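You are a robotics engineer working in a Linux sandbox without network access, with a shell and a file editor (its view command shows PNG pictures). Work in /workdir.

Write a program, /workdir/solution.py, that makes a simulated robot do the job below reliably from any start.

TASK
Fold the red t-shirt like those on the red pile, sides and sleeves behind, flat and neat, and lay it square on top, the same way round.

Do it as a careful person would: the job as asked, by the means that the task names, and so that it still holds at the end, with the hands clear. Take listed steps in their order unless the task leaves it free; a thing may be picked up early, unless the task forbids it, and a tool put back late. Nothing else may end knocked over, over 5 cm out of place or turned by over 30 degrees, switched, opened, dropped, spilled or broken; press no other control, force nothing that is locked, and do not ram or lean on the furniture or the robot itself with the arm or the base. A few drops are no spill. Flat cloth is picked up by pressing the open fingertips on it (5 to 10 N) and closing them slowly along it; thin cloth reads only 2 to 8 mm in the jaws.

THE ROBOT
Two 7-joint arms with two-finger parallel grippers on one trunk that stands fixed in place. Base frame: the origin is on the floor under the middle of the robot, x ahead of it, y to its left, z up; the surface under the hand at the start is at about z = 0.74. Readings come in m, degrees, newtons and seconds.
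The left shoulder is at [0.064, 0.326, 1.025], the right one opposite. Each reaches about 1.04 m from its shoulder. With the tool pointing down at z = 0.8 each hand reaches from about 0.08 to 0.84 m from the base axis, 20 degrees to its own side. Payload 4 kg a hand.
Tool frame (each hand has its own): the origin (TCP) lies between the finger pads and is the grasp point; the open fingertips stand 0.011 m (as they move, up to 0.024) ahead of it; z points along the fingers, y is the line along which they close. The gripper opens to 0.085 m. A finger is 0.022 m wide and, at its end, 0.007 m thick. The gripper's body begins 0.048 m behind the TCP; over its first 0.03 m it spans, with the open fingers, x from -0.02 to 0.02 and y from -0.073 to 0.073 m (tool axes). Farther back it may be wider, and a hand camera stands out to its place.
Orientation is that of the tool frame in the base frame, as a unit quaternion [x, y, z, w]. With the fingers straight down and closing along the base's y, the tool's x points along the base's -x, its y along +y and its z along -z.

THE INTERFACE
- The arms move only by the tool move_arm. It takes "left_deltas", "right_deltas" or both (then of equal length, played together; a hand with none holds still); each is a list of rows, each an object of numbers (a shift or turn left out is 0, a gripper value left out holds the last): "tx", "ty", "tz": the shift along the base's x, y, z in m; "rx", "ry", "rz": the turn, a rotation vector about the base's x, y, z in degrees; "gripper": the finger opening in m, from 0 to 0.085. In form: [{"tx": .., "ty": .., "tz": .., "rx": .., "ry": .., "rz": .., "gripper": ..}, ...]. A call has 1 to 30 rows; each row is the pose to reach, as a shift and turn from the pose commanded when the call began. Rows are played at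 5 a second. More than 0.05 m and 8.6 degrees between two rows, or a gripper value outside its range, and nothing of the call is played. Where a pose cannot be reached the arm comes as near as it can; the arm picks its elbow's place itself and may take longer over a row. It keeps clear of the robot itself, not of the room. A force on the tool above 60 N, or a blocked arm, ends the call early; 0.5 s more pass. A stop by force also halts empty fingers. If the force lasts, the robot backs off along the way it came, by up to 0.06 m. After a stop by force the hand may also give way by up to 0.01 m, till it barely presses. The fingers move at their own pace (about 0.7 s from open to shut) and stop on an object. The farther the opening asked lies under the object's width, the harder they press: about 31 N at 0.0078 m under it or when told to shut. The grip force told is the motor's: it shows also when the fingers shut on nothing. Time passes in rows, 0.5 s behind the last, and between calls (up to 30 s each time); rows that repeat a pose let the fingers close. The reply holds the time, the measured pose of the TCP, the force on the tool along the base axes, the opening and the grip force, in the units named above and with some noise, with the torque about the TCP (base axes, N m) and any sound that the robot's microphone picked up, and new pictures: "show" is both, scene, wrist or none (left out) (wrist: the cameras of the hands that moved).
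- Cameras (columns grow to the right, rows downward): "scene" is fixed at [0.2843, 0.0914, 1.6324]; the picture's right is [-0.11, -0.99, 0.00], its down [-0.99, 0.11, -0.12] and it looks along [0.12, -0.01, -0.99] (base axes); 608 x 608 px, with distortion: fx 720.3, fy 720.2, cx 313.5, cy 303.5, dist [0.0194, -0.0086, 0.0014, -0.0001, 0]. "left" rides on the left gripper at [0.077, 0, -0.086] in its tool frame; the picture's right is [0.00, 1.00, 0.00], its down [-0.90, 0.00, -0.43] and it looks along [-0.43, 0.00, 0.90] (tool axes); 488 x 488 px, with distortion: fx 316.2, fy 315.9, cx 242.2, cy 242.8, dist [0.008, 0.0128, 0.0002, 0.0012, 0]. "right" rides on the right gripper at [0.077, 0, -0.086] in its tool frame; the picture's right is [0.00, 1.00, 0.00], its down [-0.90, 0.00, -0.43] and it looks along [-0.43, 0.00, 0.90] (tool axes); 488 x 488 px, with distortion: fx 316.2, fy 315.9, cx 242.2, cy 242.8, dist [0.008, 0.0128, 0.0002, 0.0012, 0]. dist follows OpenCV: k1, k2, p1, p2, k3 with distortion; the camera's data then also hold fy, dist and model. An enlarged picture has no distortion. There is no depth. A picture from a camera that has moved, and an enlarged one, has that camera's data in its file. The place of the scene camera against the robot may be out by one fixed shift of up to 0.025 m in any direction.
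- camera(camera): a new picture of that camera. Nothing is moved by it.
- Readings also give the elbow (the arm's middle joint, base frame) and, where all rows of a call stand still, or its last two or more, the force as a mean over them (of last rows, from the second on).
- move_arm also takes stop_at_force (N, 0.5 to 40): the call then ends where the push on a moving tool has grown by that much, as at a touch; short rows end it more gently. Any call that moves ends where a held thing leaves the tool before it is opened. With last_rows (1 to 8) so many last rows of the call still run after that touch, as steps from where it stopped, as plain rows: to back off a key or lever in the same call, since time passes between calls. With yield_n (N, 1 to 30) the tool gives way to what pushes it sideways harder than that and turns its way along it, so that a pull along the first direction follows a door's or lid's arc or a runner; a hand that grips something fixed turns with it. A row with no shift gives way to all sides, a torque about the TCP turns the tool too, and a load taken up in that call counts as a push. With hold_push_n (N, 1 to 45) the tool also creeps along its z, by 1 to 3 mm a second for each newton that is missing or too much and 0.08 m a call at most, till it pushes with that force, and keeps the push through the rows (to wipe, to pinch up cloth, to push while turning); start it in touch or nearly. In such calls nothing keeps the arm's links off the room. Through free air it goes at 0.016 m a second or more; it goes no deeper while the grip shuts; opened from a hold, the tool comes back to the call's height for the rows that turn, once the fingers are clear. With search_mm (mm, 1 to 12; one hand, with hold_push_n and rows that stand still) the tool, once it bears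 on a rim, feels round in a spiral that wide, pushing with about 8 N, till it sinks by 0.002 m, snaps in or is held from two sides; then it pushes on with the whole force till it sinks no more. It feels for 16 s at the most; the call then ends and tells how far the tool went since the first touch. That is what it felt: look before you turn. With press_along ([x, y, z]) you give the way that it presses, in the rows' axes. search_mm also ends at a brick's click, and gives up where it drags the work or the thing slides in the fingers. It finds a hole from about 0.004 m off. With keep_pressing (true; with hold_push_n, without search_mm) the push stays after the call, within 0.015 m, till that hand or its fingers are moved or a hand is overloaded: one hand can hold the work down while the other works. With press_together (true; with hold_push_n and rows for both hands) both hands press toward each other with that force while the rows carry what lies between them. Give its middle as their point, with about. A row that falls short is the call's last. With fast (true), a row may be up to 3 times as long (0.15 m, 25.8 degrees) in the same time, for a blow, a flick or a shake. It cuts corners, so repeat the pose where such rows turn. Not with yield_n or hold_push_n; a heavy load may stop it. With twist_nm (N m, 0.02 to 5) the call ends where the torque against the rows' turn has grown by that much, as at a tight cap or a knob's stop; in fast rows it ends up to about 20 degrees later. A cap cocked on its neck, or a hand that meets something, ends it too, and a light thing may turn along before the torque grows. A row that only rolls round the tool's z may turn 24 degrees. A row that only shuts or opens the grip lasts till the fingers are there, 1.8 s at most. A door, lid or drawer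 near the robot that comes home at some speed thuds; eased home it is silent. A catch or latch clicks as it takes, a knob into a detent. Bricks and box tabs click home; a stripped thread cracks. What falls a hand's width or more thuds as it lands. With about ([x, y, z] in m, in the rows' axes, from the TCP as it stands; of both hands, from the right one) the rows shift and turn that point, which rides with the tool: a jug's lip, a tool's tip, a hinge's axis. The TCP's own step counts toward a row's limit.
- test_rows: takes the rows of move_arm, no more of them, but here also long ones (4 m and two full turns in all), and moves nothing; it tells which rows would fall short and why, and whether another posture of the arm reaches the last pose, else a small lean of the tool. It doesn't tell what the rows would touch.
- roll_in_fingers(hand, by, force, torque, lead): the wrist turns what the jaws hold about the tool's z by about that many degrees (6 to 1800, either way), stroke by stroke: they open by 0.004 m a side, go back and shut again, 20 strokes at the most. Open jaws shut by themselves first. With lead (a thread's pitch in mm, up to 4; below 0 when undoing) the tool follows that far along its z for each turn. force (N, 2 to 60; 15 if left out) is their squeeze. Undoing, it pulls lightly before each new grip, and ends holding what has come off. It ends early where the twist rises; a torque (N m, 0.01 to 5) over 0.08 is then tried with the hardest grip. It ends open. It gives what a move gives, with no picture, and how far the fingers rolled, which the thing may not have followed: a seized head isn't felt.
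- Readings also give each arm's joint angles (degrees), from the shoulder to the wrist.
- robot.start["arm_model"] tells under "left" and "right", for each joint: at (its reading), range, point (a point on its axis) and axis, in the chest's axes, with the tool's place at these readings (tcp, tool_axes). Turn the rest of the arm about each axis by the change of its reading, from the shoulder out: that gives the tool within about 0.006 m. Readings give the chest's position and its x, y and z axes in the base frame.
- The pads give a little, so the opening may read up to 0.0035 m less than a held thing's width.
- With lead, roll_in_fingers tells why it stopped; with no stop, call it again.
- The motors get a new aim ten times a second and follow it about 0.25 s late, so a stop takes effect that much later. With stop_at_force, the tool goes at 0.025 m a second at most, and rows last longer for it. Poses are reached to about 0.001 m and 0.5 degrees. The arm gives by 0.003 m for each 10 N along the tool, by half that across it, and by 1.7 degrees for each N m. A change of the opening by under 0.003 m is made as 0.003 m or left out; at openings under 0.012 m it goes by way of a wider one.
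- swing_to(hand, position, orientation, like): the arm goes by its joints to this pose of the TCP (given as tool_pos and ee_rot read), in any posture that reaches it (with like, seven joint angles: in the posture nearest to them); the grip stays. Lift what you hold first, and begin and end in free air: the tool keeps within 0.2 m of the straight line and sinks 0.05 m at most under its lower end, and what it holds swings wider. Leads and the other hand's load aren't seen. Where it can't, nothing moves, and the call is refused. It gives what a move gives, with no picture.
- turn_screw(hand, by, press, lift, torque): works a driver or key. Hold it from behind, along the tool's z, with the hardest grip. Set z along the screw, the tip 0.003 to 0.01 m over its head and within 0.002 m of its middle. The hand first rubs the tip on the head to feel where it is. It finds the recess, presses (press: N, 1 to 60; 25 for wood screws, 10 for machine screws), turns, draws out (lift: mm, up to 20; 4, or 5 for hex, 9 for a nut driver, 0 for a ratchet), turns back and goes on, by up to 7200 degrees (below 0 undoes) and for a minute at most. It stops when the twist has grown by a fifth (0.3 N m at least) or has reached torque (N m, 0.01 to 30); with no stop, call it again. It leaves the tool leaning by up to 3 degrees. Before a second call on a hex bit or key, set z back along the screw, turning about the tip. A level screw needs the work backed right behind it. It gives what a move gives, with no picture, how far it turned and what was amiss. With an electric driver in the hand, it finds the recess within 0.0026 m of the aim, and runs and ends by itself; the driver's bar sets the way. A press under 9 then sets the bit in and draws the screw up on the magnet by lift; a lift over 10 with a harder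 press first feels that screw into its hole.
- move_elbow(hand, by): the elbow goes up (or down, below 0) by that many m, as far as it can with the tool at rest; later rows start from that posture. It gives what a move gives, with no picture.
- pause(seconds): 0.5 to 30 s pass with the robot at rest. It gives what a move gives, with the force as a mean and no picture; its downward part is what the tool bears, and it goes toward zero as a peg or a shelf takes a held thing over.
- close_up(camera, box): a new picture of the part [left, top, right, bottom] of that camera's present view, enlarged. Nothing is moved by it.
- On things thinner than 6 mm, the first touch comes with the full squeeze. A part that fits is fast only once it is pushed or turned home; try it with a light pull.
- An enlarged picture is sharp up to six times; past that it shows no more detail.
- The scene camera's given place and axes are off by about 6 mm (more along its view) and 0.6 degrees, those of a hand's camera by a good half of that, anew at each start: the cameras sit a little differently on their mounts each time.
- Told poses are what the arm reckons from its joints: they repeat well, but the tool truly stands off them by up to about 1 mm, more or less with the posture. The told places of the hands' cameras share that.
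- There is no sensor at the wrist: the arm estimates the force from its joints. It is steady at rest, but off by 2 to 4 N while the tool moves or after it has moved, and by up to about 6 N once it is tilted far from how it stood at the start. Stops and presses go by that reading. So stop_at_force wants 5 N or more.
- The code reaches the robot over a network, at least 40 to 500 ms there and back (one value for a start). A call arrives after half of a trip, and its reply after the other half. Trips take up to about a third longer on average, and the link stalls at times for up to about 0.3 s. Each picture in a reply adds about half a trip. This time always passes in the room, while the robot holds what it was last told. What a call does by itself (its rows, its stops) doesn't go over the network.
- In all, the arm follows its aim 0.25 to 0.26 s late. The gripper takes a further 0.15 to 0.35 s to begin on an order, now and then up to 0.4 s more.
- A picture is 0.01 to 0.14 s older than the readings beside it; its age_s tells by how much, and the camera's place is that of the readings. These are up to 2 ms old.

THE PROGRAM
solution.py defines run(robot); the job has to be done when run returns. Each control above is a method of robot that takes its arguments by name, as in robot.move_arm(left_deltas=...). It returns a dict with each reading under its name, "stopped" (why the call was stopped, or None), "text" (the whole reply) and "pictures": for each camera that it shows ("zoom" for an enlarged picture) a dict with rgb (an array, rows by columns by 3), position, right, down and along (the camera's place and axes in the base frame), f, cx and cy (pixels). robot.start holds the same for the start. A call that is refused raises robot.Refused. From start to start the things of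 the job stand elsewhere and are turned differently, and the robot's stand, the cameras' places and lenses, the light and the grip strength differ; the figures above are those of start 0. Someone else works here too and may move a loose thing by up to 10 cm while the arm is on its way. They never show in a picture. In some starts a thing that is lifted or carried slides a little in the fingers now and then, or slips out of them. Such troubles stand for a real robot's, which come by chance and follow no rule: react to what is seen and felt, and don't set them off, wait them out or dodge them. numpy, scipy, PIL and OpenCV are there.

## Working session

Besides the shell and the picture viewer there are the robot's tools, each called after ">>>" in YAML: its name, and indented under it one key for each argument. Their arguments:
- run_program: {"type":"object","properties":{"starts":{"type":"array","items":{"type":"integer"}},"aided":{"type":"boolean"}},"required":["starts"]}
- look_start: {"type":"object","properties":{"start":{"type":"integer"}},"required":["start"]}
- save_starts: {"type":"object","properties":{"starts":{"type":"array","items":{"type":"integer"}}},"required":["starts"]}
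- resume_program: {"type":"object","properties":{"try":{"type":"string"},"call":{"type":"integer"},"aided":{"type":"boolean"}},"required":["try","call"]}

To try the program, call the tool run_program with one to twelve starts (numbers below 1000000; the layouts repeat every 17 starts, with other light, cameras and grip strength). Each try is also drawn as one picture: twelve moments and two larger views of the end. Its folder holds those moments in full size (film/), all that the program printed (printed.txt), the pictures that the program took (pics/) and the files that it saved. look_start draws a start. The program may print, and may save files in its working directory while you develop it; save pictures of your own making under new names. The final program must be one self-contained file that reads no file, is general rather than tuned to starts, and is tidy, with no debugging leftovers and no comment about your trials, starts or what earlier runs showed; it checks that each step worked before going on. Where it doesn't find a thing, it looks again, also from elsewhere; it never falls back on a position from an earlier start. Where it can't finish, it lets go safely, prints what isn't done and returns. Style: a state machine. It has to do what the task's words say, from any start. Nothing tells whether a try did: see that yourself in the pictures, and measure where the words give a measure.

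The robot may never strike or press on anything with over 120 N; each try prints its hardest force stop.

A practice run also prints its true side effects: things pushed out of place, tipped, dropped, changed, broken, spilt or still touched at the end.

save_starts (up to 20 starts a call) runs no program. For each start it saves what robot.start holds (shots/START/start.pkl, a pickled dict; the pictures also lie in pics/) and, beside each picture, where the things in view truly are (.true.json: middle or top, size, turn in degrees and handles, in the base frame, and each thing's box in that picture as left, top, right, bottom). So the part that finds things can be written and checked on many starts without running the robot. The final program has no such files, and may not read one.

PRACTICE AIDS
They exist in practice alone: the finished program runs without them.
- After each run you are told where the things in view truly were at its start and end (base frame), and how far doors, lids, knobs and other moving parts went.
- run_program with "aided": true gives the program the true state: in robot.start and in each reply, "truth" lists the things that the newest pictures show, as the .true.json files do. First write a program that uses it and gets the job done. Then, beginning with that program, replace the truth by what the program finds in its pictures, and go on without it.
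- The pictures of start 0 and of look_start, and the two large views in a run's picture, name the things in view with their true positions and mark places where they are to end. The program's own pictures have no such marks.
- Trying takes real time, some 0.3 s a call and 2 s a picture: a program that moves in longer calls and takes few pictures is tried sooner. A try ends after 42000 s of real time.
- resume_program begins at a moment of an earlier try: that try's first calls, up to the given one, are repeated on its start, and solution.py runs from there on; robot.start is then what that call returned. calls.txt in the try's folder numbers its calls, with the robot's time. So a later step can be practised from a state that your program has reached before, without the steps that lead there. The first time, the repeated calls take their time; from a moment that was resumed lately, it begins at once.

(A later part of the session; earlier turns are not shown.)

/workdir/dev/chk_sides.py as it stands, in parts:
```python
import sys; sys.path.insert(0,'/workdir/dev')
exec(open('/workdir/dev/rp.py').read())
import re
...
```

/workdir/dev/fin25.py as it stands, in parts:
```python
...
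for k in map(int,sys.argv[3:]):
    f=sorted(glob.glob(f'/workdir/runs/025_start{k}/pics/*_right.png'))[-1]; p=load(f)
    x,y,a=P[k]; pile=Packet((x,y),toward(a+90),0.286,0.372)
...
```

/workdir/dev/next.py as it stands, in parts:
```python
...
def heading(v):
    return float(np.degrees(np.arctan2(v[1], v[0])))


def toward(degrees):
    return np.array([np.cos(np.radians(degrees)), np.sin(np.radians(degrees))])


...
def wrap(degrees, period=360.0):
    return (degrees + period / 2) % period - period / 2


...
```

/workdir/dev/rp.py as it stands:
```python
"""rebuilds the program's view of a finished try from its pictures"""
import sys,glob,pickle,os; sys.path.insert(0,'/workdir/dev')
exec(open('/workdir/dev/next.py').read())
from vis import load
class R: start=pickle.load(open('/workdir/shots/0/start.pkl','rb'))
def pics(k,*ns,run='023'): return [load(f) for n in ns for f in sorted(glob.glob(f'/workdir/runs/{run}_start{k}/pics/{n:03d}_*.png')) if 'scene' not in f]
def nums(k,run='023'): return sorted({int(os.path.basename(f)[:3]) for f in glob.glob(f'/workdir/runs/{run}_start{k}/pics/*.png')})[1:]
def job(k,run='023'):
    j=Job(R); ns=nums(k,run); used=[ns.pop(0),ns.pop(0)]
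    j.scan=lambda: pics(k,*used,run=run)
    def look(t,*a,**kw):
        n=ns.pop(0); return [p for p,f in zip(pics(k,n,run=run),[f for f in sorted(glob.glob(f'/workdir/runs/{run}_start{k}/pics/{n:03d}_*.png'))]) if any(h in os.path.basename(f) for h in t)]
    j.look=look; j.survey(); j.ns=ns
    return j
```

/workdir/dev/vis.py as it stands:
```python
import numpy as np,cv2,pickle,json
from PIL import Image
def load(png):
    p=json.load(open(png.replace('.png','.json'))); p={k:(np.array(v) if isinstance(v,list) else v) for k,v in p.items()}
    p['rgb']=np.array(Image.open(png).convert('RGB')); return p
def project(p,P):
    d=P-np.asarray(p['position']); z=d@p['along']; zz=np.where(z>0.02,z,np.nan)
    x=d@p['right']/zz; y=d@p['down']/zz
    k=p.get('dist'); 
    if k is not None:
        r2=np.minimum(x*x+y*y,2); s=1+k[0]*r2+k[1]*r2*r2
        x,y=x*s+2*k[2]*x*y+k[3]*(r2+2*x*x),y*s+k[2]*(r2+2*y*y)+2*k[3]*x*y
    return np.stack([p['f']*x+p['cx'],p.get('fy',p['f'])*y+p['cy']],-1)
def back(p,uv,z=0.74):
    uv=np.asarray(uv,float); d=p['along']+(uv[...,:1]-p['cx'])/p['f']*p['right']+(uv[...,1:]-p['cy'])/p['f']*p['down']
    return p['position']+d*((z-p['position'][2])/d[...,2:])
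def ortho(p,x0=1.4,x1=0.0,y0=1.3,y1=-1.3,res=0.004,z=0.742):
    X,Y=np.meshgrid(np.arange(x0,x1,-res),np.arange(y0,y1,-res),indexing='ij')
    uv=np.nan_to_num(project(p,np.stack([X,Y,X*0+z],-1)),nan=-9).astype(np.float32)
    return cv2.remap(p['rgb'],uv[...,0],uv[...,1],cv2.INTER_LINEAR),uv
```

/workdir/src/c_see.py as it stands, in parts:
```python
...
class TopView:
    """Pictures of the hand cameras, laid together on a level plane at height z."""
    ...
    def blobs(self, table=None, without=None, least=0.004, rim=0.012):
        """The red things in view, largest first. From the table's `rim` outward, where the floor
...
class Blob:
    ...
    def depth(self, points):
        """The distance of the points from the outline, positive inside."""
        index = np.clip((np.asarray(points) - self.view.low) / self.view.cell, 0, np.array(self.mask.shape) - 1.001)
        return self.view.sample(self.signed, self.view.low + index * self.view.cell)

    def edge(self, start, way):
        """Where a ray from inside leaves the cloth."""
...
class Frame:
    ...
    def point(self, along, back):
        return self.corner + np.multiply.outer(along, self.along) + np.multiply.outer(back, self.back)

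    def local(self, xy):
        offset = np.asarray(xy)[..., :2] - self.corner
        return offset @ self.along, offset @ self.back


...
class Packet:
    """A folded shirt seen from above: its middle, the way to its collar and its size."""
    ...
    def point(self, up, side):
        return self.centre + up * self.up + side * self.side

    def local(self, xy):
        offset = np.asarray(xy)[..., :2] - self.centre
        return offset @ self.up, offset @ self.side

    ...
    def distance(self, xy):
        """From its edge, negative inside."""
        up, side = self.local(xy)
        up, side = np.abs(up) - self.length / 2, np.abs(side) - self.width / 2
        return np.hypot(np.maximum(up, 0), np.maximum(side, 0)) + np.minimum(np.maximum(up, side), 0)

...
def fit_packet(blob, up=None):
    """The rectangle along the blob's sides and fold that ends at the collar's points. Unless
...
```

```bash
cd /workdir; python3 - <<'E'
from PIL import Image, ImageDraw
ks=[76,77,78,79,80,81,82,84,85,86,87,88]
S=Image.new('RGB',(1600,1200))
for i,k in enumerate(ks):
    im=Image.open(f'runs/025_start{k}/film.png').convert('RGB').crop((760,600,1160,1000))
    ImageDraw.Draw(im).text((5,5),str(k),fill=(0,0,255)); S.paste(im,(400*(i%4),400*(i//4)))
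S.save('o.png')
E
cat > dev/meas25.py <<'E'
import sys,glob,os; sys.path.insert(0,'/workdir/dev')
exec(open('/workdir/dev/rp.py').read())
P={76:(0.582,-0.379,-90),77:(0.516,-0.526,-96),78:(0.679,-0.639,-71),79:(0.488,-0.253,-106),80:(0.488,-0.443,-79),81:(0.494,-0.551,-93),82:(0.575,-0.485,-68),84:(0.661,-0.415,-93),85:(0.553,-0.381,-88),86:(0.703,-0.212,-107),87:(0.595,-0.762,-69),88:(0.532,-0.382,-94)}
T={76:(.577,-.384,.757,-.386),77:(.5,-.525,.696,-.563),78:(.676,-.643,.859,-.591),79:(.479,-.253,.651,-.308),80:(.48,-.452,.659,-.42),81:(.49,-.553,.669,-.566),82:(.573,-.492,.743,-.427),84:(.657,-.422,.839,-.442),85:(.541,-.392,.721,-.388),86:(.7,-.211,.875,-.264),87:(.583,-.774,.756,-.717),88:(.519,-.388,.694,-.416)}
for k,(x,y,a) in P.items():
    f=sorted(glob.glob(f'/workdir/runs/025_start{k}/pics/*_right.png'))[-1]; p=load(f)
    pile=Packet((x,y),toward(a+90),0.286,0.372)
    v=TopView([p],0.792,pile.centre-0.35,pile.centre+0.35,0.002); b=[b for b in v.blobs() if b.depth(pile.centre)>0.03][0]
    u,s=pile.local(b.outline); q=fit_packet(b,pile.up)
    body=b.outline[q.local(b.outline)[0]<q.length/2-0.05]
    ds=[pile.local(b.edge(pile.point(t,0),sg*pile.side))[1]*sg-.143 for sg in (1,-1) for t in (-.15,0,.11)]
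    df=[-pile.local(b.edge(pile.point(0,t),-pile.up))[0]-.186 for t in (-.1,0,.1)]
    print(k,'size %.3f x %.3f'%(np.ptp(s),np.ptp(u)),'turn %5.1f'%wrap(heading(q.up)-heading(pile.up)),'out of own rect %.3f'%q.distance(body).max(),'L/R',np.round(np.array(ds)*1000).astype(int),'fold',np.round(np.array(df)*1000).astype(int),'| true mid',np.round(pile.local(T[k][:2]),3),'neck',np.round(pile.local(T[k][2:]),3))
E
python3 dev/meas25.py
```

```text
76 size 0.294 x 0.366 turn  -1.3 out of own rect 0.008 L/R [ -1  -7  -7 -11   3   7] fold [-12 -12 -10] | true mid [-0.005 -0.005] neck [ 0.175 -0.007]
77 size 0.292 x 0.389 turn  -2.7 out of own rect 0.005 L/R [ 13  10   2 -20 -18  -9] fold [-23   0  -4] | true mid [-0.016 -0.001] neck [ 0.183 -0.018]
78 size 0.283 x 0.376 turn   0.4 out of own rect 0.007 L/R [ -4 -11  -5 -14  -1  -5] fold [-18 -20 -13] | true mid [-0.004 -0.003] neck [ 0.186 -0.013]
79 size 0.290 x 0.370 turn   0.1 out of own rect 0.008 L/R [  0  -5   1 -14  -3   1] fold [-14 -14  -7] | true mid [-0.009 -0.002] neck [ 0.172 -0.008]
80 size 0.296 x 0.371 turn   0.6 out of own rect 0.009 L/R [-8 -8 -3 -5  9 11] fold [-13 -12  -3] | true mid [-0.01  -0.007] neck [ 0.172 -0.01 ]
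81 size 0.286 x 0.356 turn   0.4 out of own rect 0.004 L/R [ -2   2   1 -12  -2  -2] fold [-19 -17 -15] | true mid [-0.004 -0.002] neck [ 0.176 -0.006]
82 size 0.288 x 0.367 turn  -0.2 out of own rect 0.008 L/R [ -4  -6  -4 -11   2   3] fold [-18 -17 -12] | true mid [-0.004 -0.006] neck [ 0.177 -0.009]
84 size 0.297 x 0.374 turn  -2.6 out of own rect 0.008 L/R [  0  -6  -9 -14   2   8] fold [-14 -21 -18] | true mid [-0.004 -0.007] neck [ 0.179 -0.018]
85 size 0.284 x 0.362 turn   0.9 out of own rect 0.005 L/R [-17 -16 -14   0   8   9] fold [-18 -15  -9] | true mid [-0.012 -0.011] neck [ 0.168 -0.013]
86 size 0.292 x 0.366 turn  -0.9 out of own rect 0.007 L/R [ 10   2   7 -17  -7 -11] fold [-11 -13 -11] | true mid [-0.003  0.   ] neck [0.18  0.001]
87 size 0.296 x 0.374 turn  -0.8 out of own rect 0.008 L/R [ 1 -3 -3 -1  9  3] fold [ -4 -11 -11] | true mid [-0.016 -0.007] neck [ 0.166 -0.016]
88 size 0.291 x 0.371 turn  -2.5 out of own rect 0.015 L/R [ -1  -8 -13 -10   4   6] fold [  4 -11 -12] | true mid [-0.013 -0.007] neck [ 0.164 -0.023]
```

View /workdir/o.png

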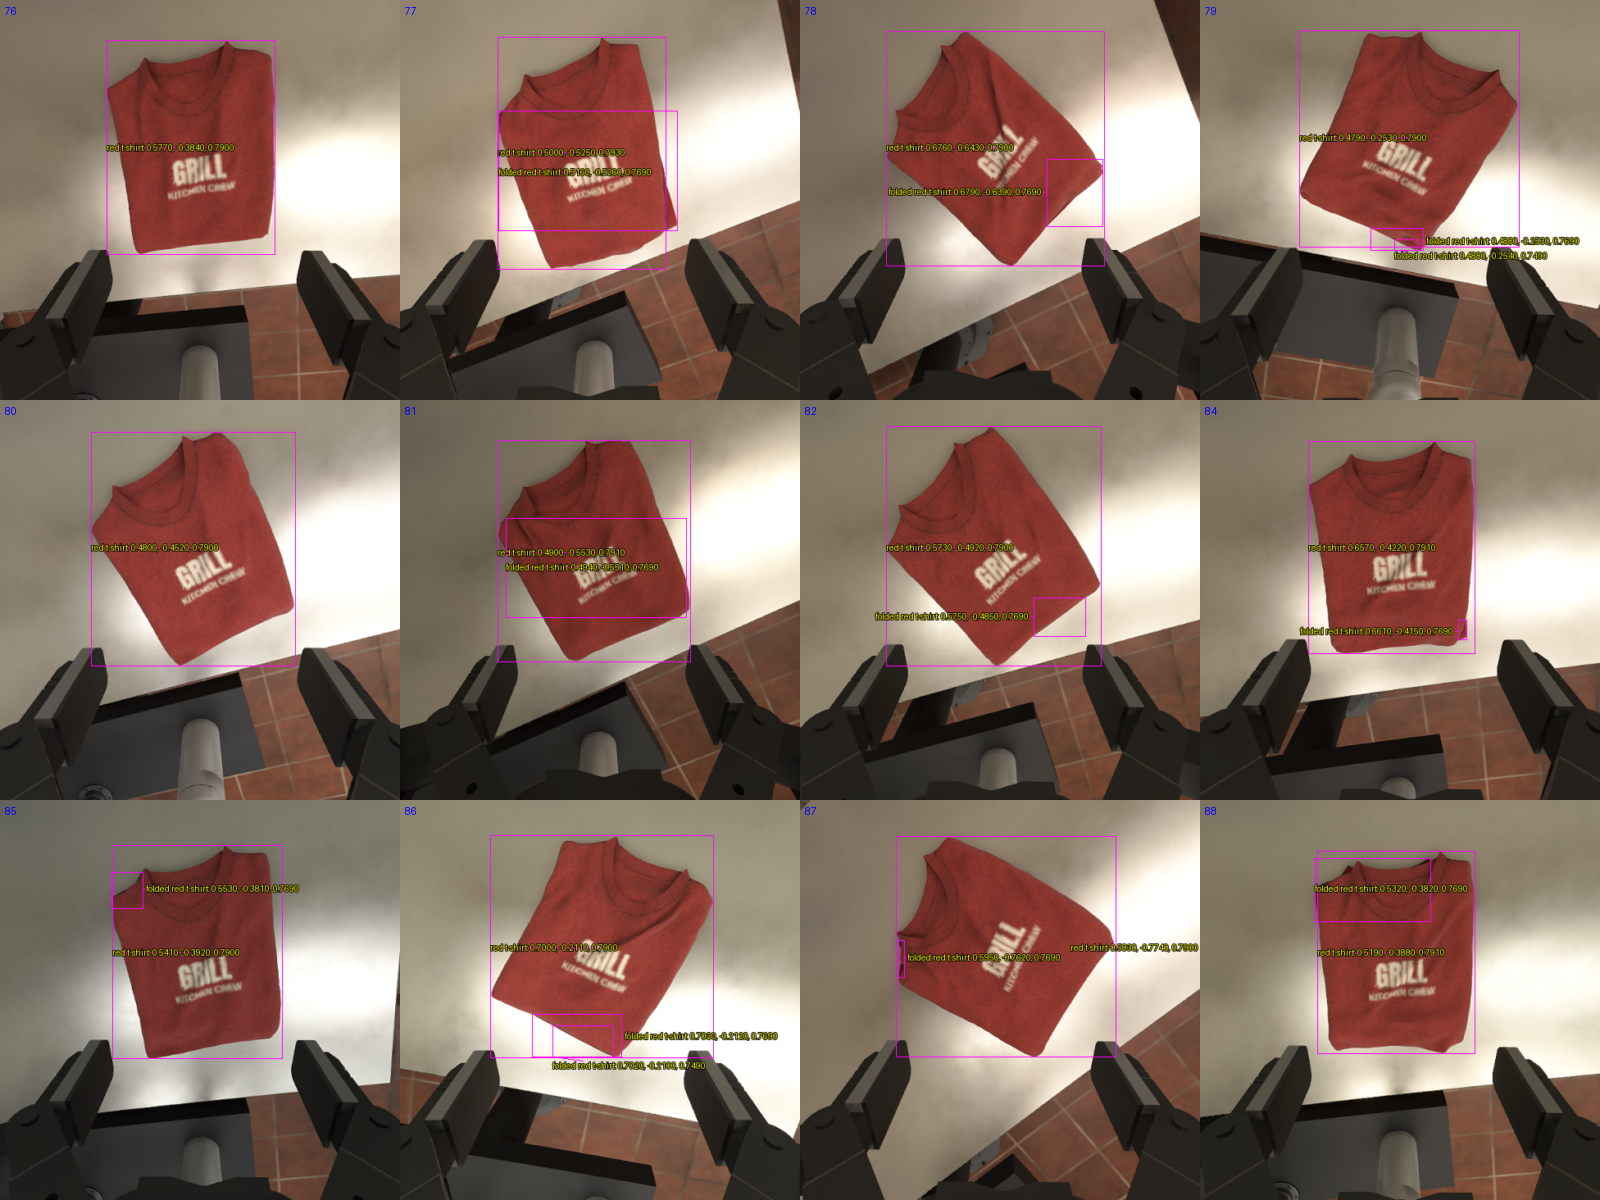

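>>> run_program:
  starts: [83]
  aided: false

```text
start 83: the program ran to its end; ended at 26 s after 7 calls; force stops 0; side effects: none; picture: runs/026_start83/film.png
truly, at the start (base frame, m): red t-shirt middle [0.516, -0.533, 0.781], its own corners (two of the hem, then the upper outer ends) [[0.471, -0.397, 0.742], [0.531, -0.522, 0.741], [0.403, -0.509, 0.743], [0.539, -0.431, 0.741]], the middle of its top edge [0.59, -0.653, 0.749], 13% lying open; folded red t-shirt middle [0.26, -0.743, 0.769], turned -122.0 degrees
truly, at the end (base frame, m): red t-shirt middle [0.516, -0.533, 0.781], its own corners (two of the hem, then the upper outer ends) [[0.471, -0.397, 0.742], [0.531, -0.522, 0.741], [0.403, -0.509, 0.743], [0.539, -0.431, 0.741]], the middle of its top edge [0.59, -0.653, 0.749], 13% lying open; folded red t-shirt middle [0.26, -0.743, 0.769], turned -122.0 degrees; folded red t-shirt middle [0.262, -0.747, 0.749], turned -125.0 degrees
    0 s  survey
   23 s  make room
Not done: too little of the table lies in reach of both hands.
```

View /workdir/runs/026_start83/film.png

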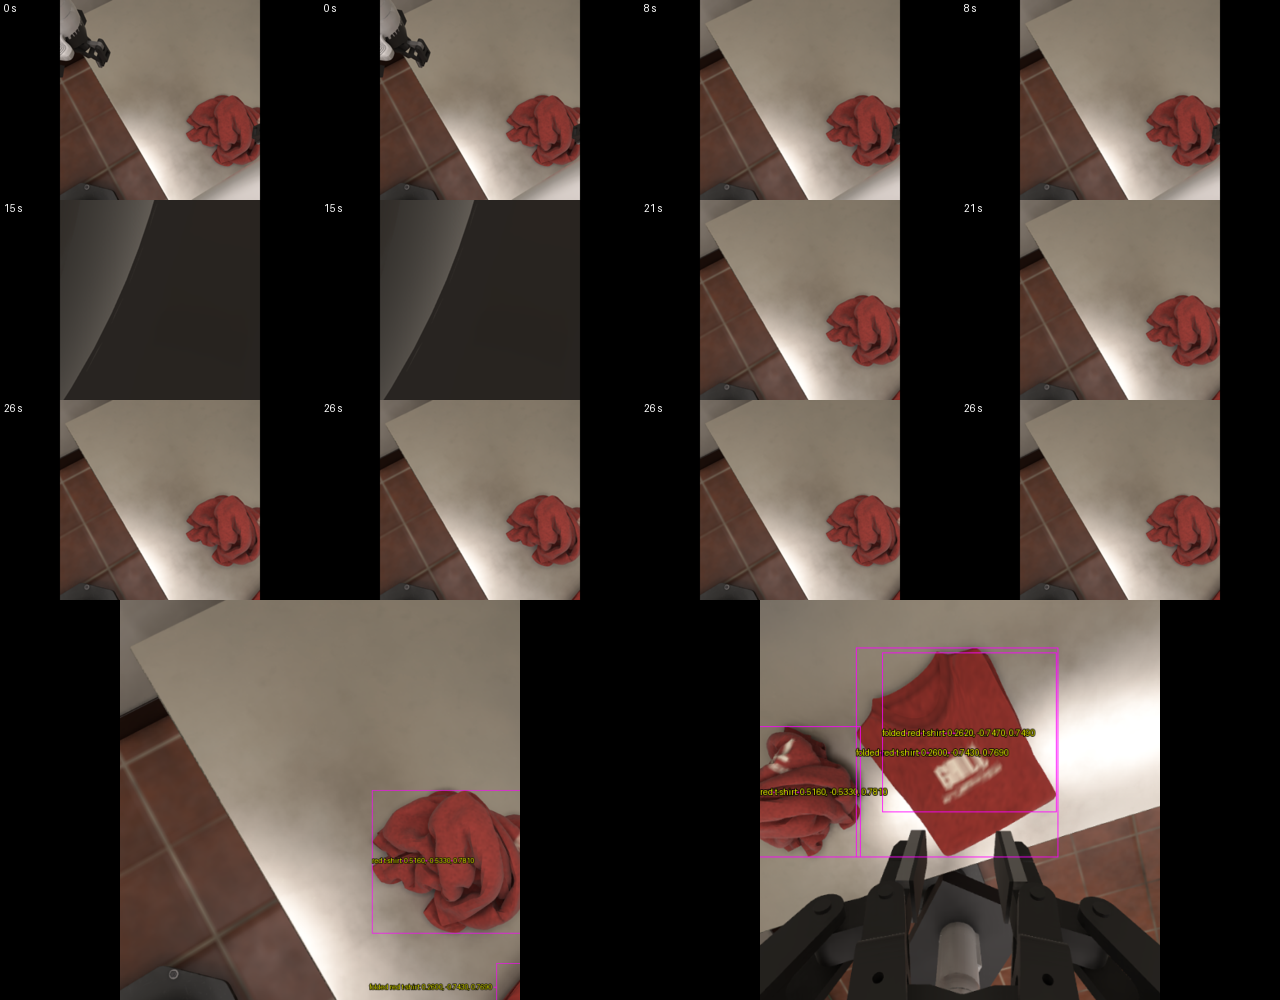

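```bash
cd /workdir; cmp solution.py runs/025_start88/solution.py && cmp solution.py runs/026_start83/solution.py && echo "solution.py is the file that was tried"; grep -n "^import\|^from" solution.py; grep -n "#" solution.py | cut -c1-130
```

```text
solution.py is the file that was tried
2:from typing import NamedTuple
4:import cv2
5:import numpy as np
6:from scipy import ndimage, optimize
7:from scipy.spatial.transform import Rotation
64:# ---------------------------------------------------------------- moving
317:# ---------------------------------------------------------------- seeing
708:# ---------------------------------------------------------------- skills
712:    span: float         # between the two pinches
713:    hang: float         # their height while it hangs
714:    reach: float        # how far from its shoulder a hand may let go
715:    drop: float         # the height at which they let go
716:    collar: str         # the hand beside which the collar stands out
1057:# ---------------------------------------------------------------- the job
1061:HALF = 0.353                    # from the collar's points to the cross fold
1062:SIDE_FOLD = (0.149, 0.147)      # from the shirt's middle to its left fold, at the collar and at the cross fold
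1066:MOST_SECONDS = 500              # by then the shirt has to lie spread out
1067:SPREAD_SECONDS = 150            # what it takes to spread it anew
1068:MOST_MISSES = 3                 # plain repeats of one step
1069:MOST_SETBACKS = 7               # setbacks in a row
1070:MOST_LAYS = 3                   # times that the folded shirt is laid on the pile before it is spread anew
1072:# The way of the hand that the shirt hangs from: how far it is past the place where the lower end lands, and how high.
1074:SHORT = 0.64                    # the share of that way for a shirt that is not held by a corner
1076:# The way of the left fold over the pile: how far its collar end and its other end are to the left of
1077:# the pile's middle, and how high they are above its top.
1081:LAG = 0.008                     # how far toward the cross fold it is held on its way to the right
1090:        self.home = None            # where the pile belongs
1091:        self.berth = None           # where it stands while the shirt is spread
1092:        self.pile_mark = None       # the place, slant and height of its print
1093:        self.packet_mark = None     # the same for the shirt, once it lies on the pile
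1095:        self.first = None           # the hand that the shirt hangs from
1096:        self.by_corner = False      # whether that hand holds one of its corners
1097:        self.spreads = 0            # how often it has been taken by a corner
1098:        self.way = -1               # whether it is to be laid away from the robot (1) or toward it (-1)
1099:        self.shoulder = "right"     # the hand that holds its shoulder
1100:        self.taken_face_up = True   # if not, the held sleeve comes to lie on its front
1101:        self.piece = None           # where it lies folded in half
1102:        self.side_line = None       # the middle of that piece and the ends of its left fold, as last pinched
1103:        self.turn = 0.0             # how far it is to be turned on the way
1104:        self.offset = 0.0           # how far the middle of the held fold lies from the shirt's, toward the collar
1106:        self.loose_end = None       # the pinch with which the right hand takes the shirt on the pile again
1107:        self.fault = None           # what is amiss with the shirt on the pile
1108:        self.failed = None          # the state that had the last setback
1111:    # ---- finding things
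1204:    # ---- spreading the shirt
1335:    # ---- the cross fold
1452:    # ---- the side folds, made on the pile
1581:    # ---- the state machine
```

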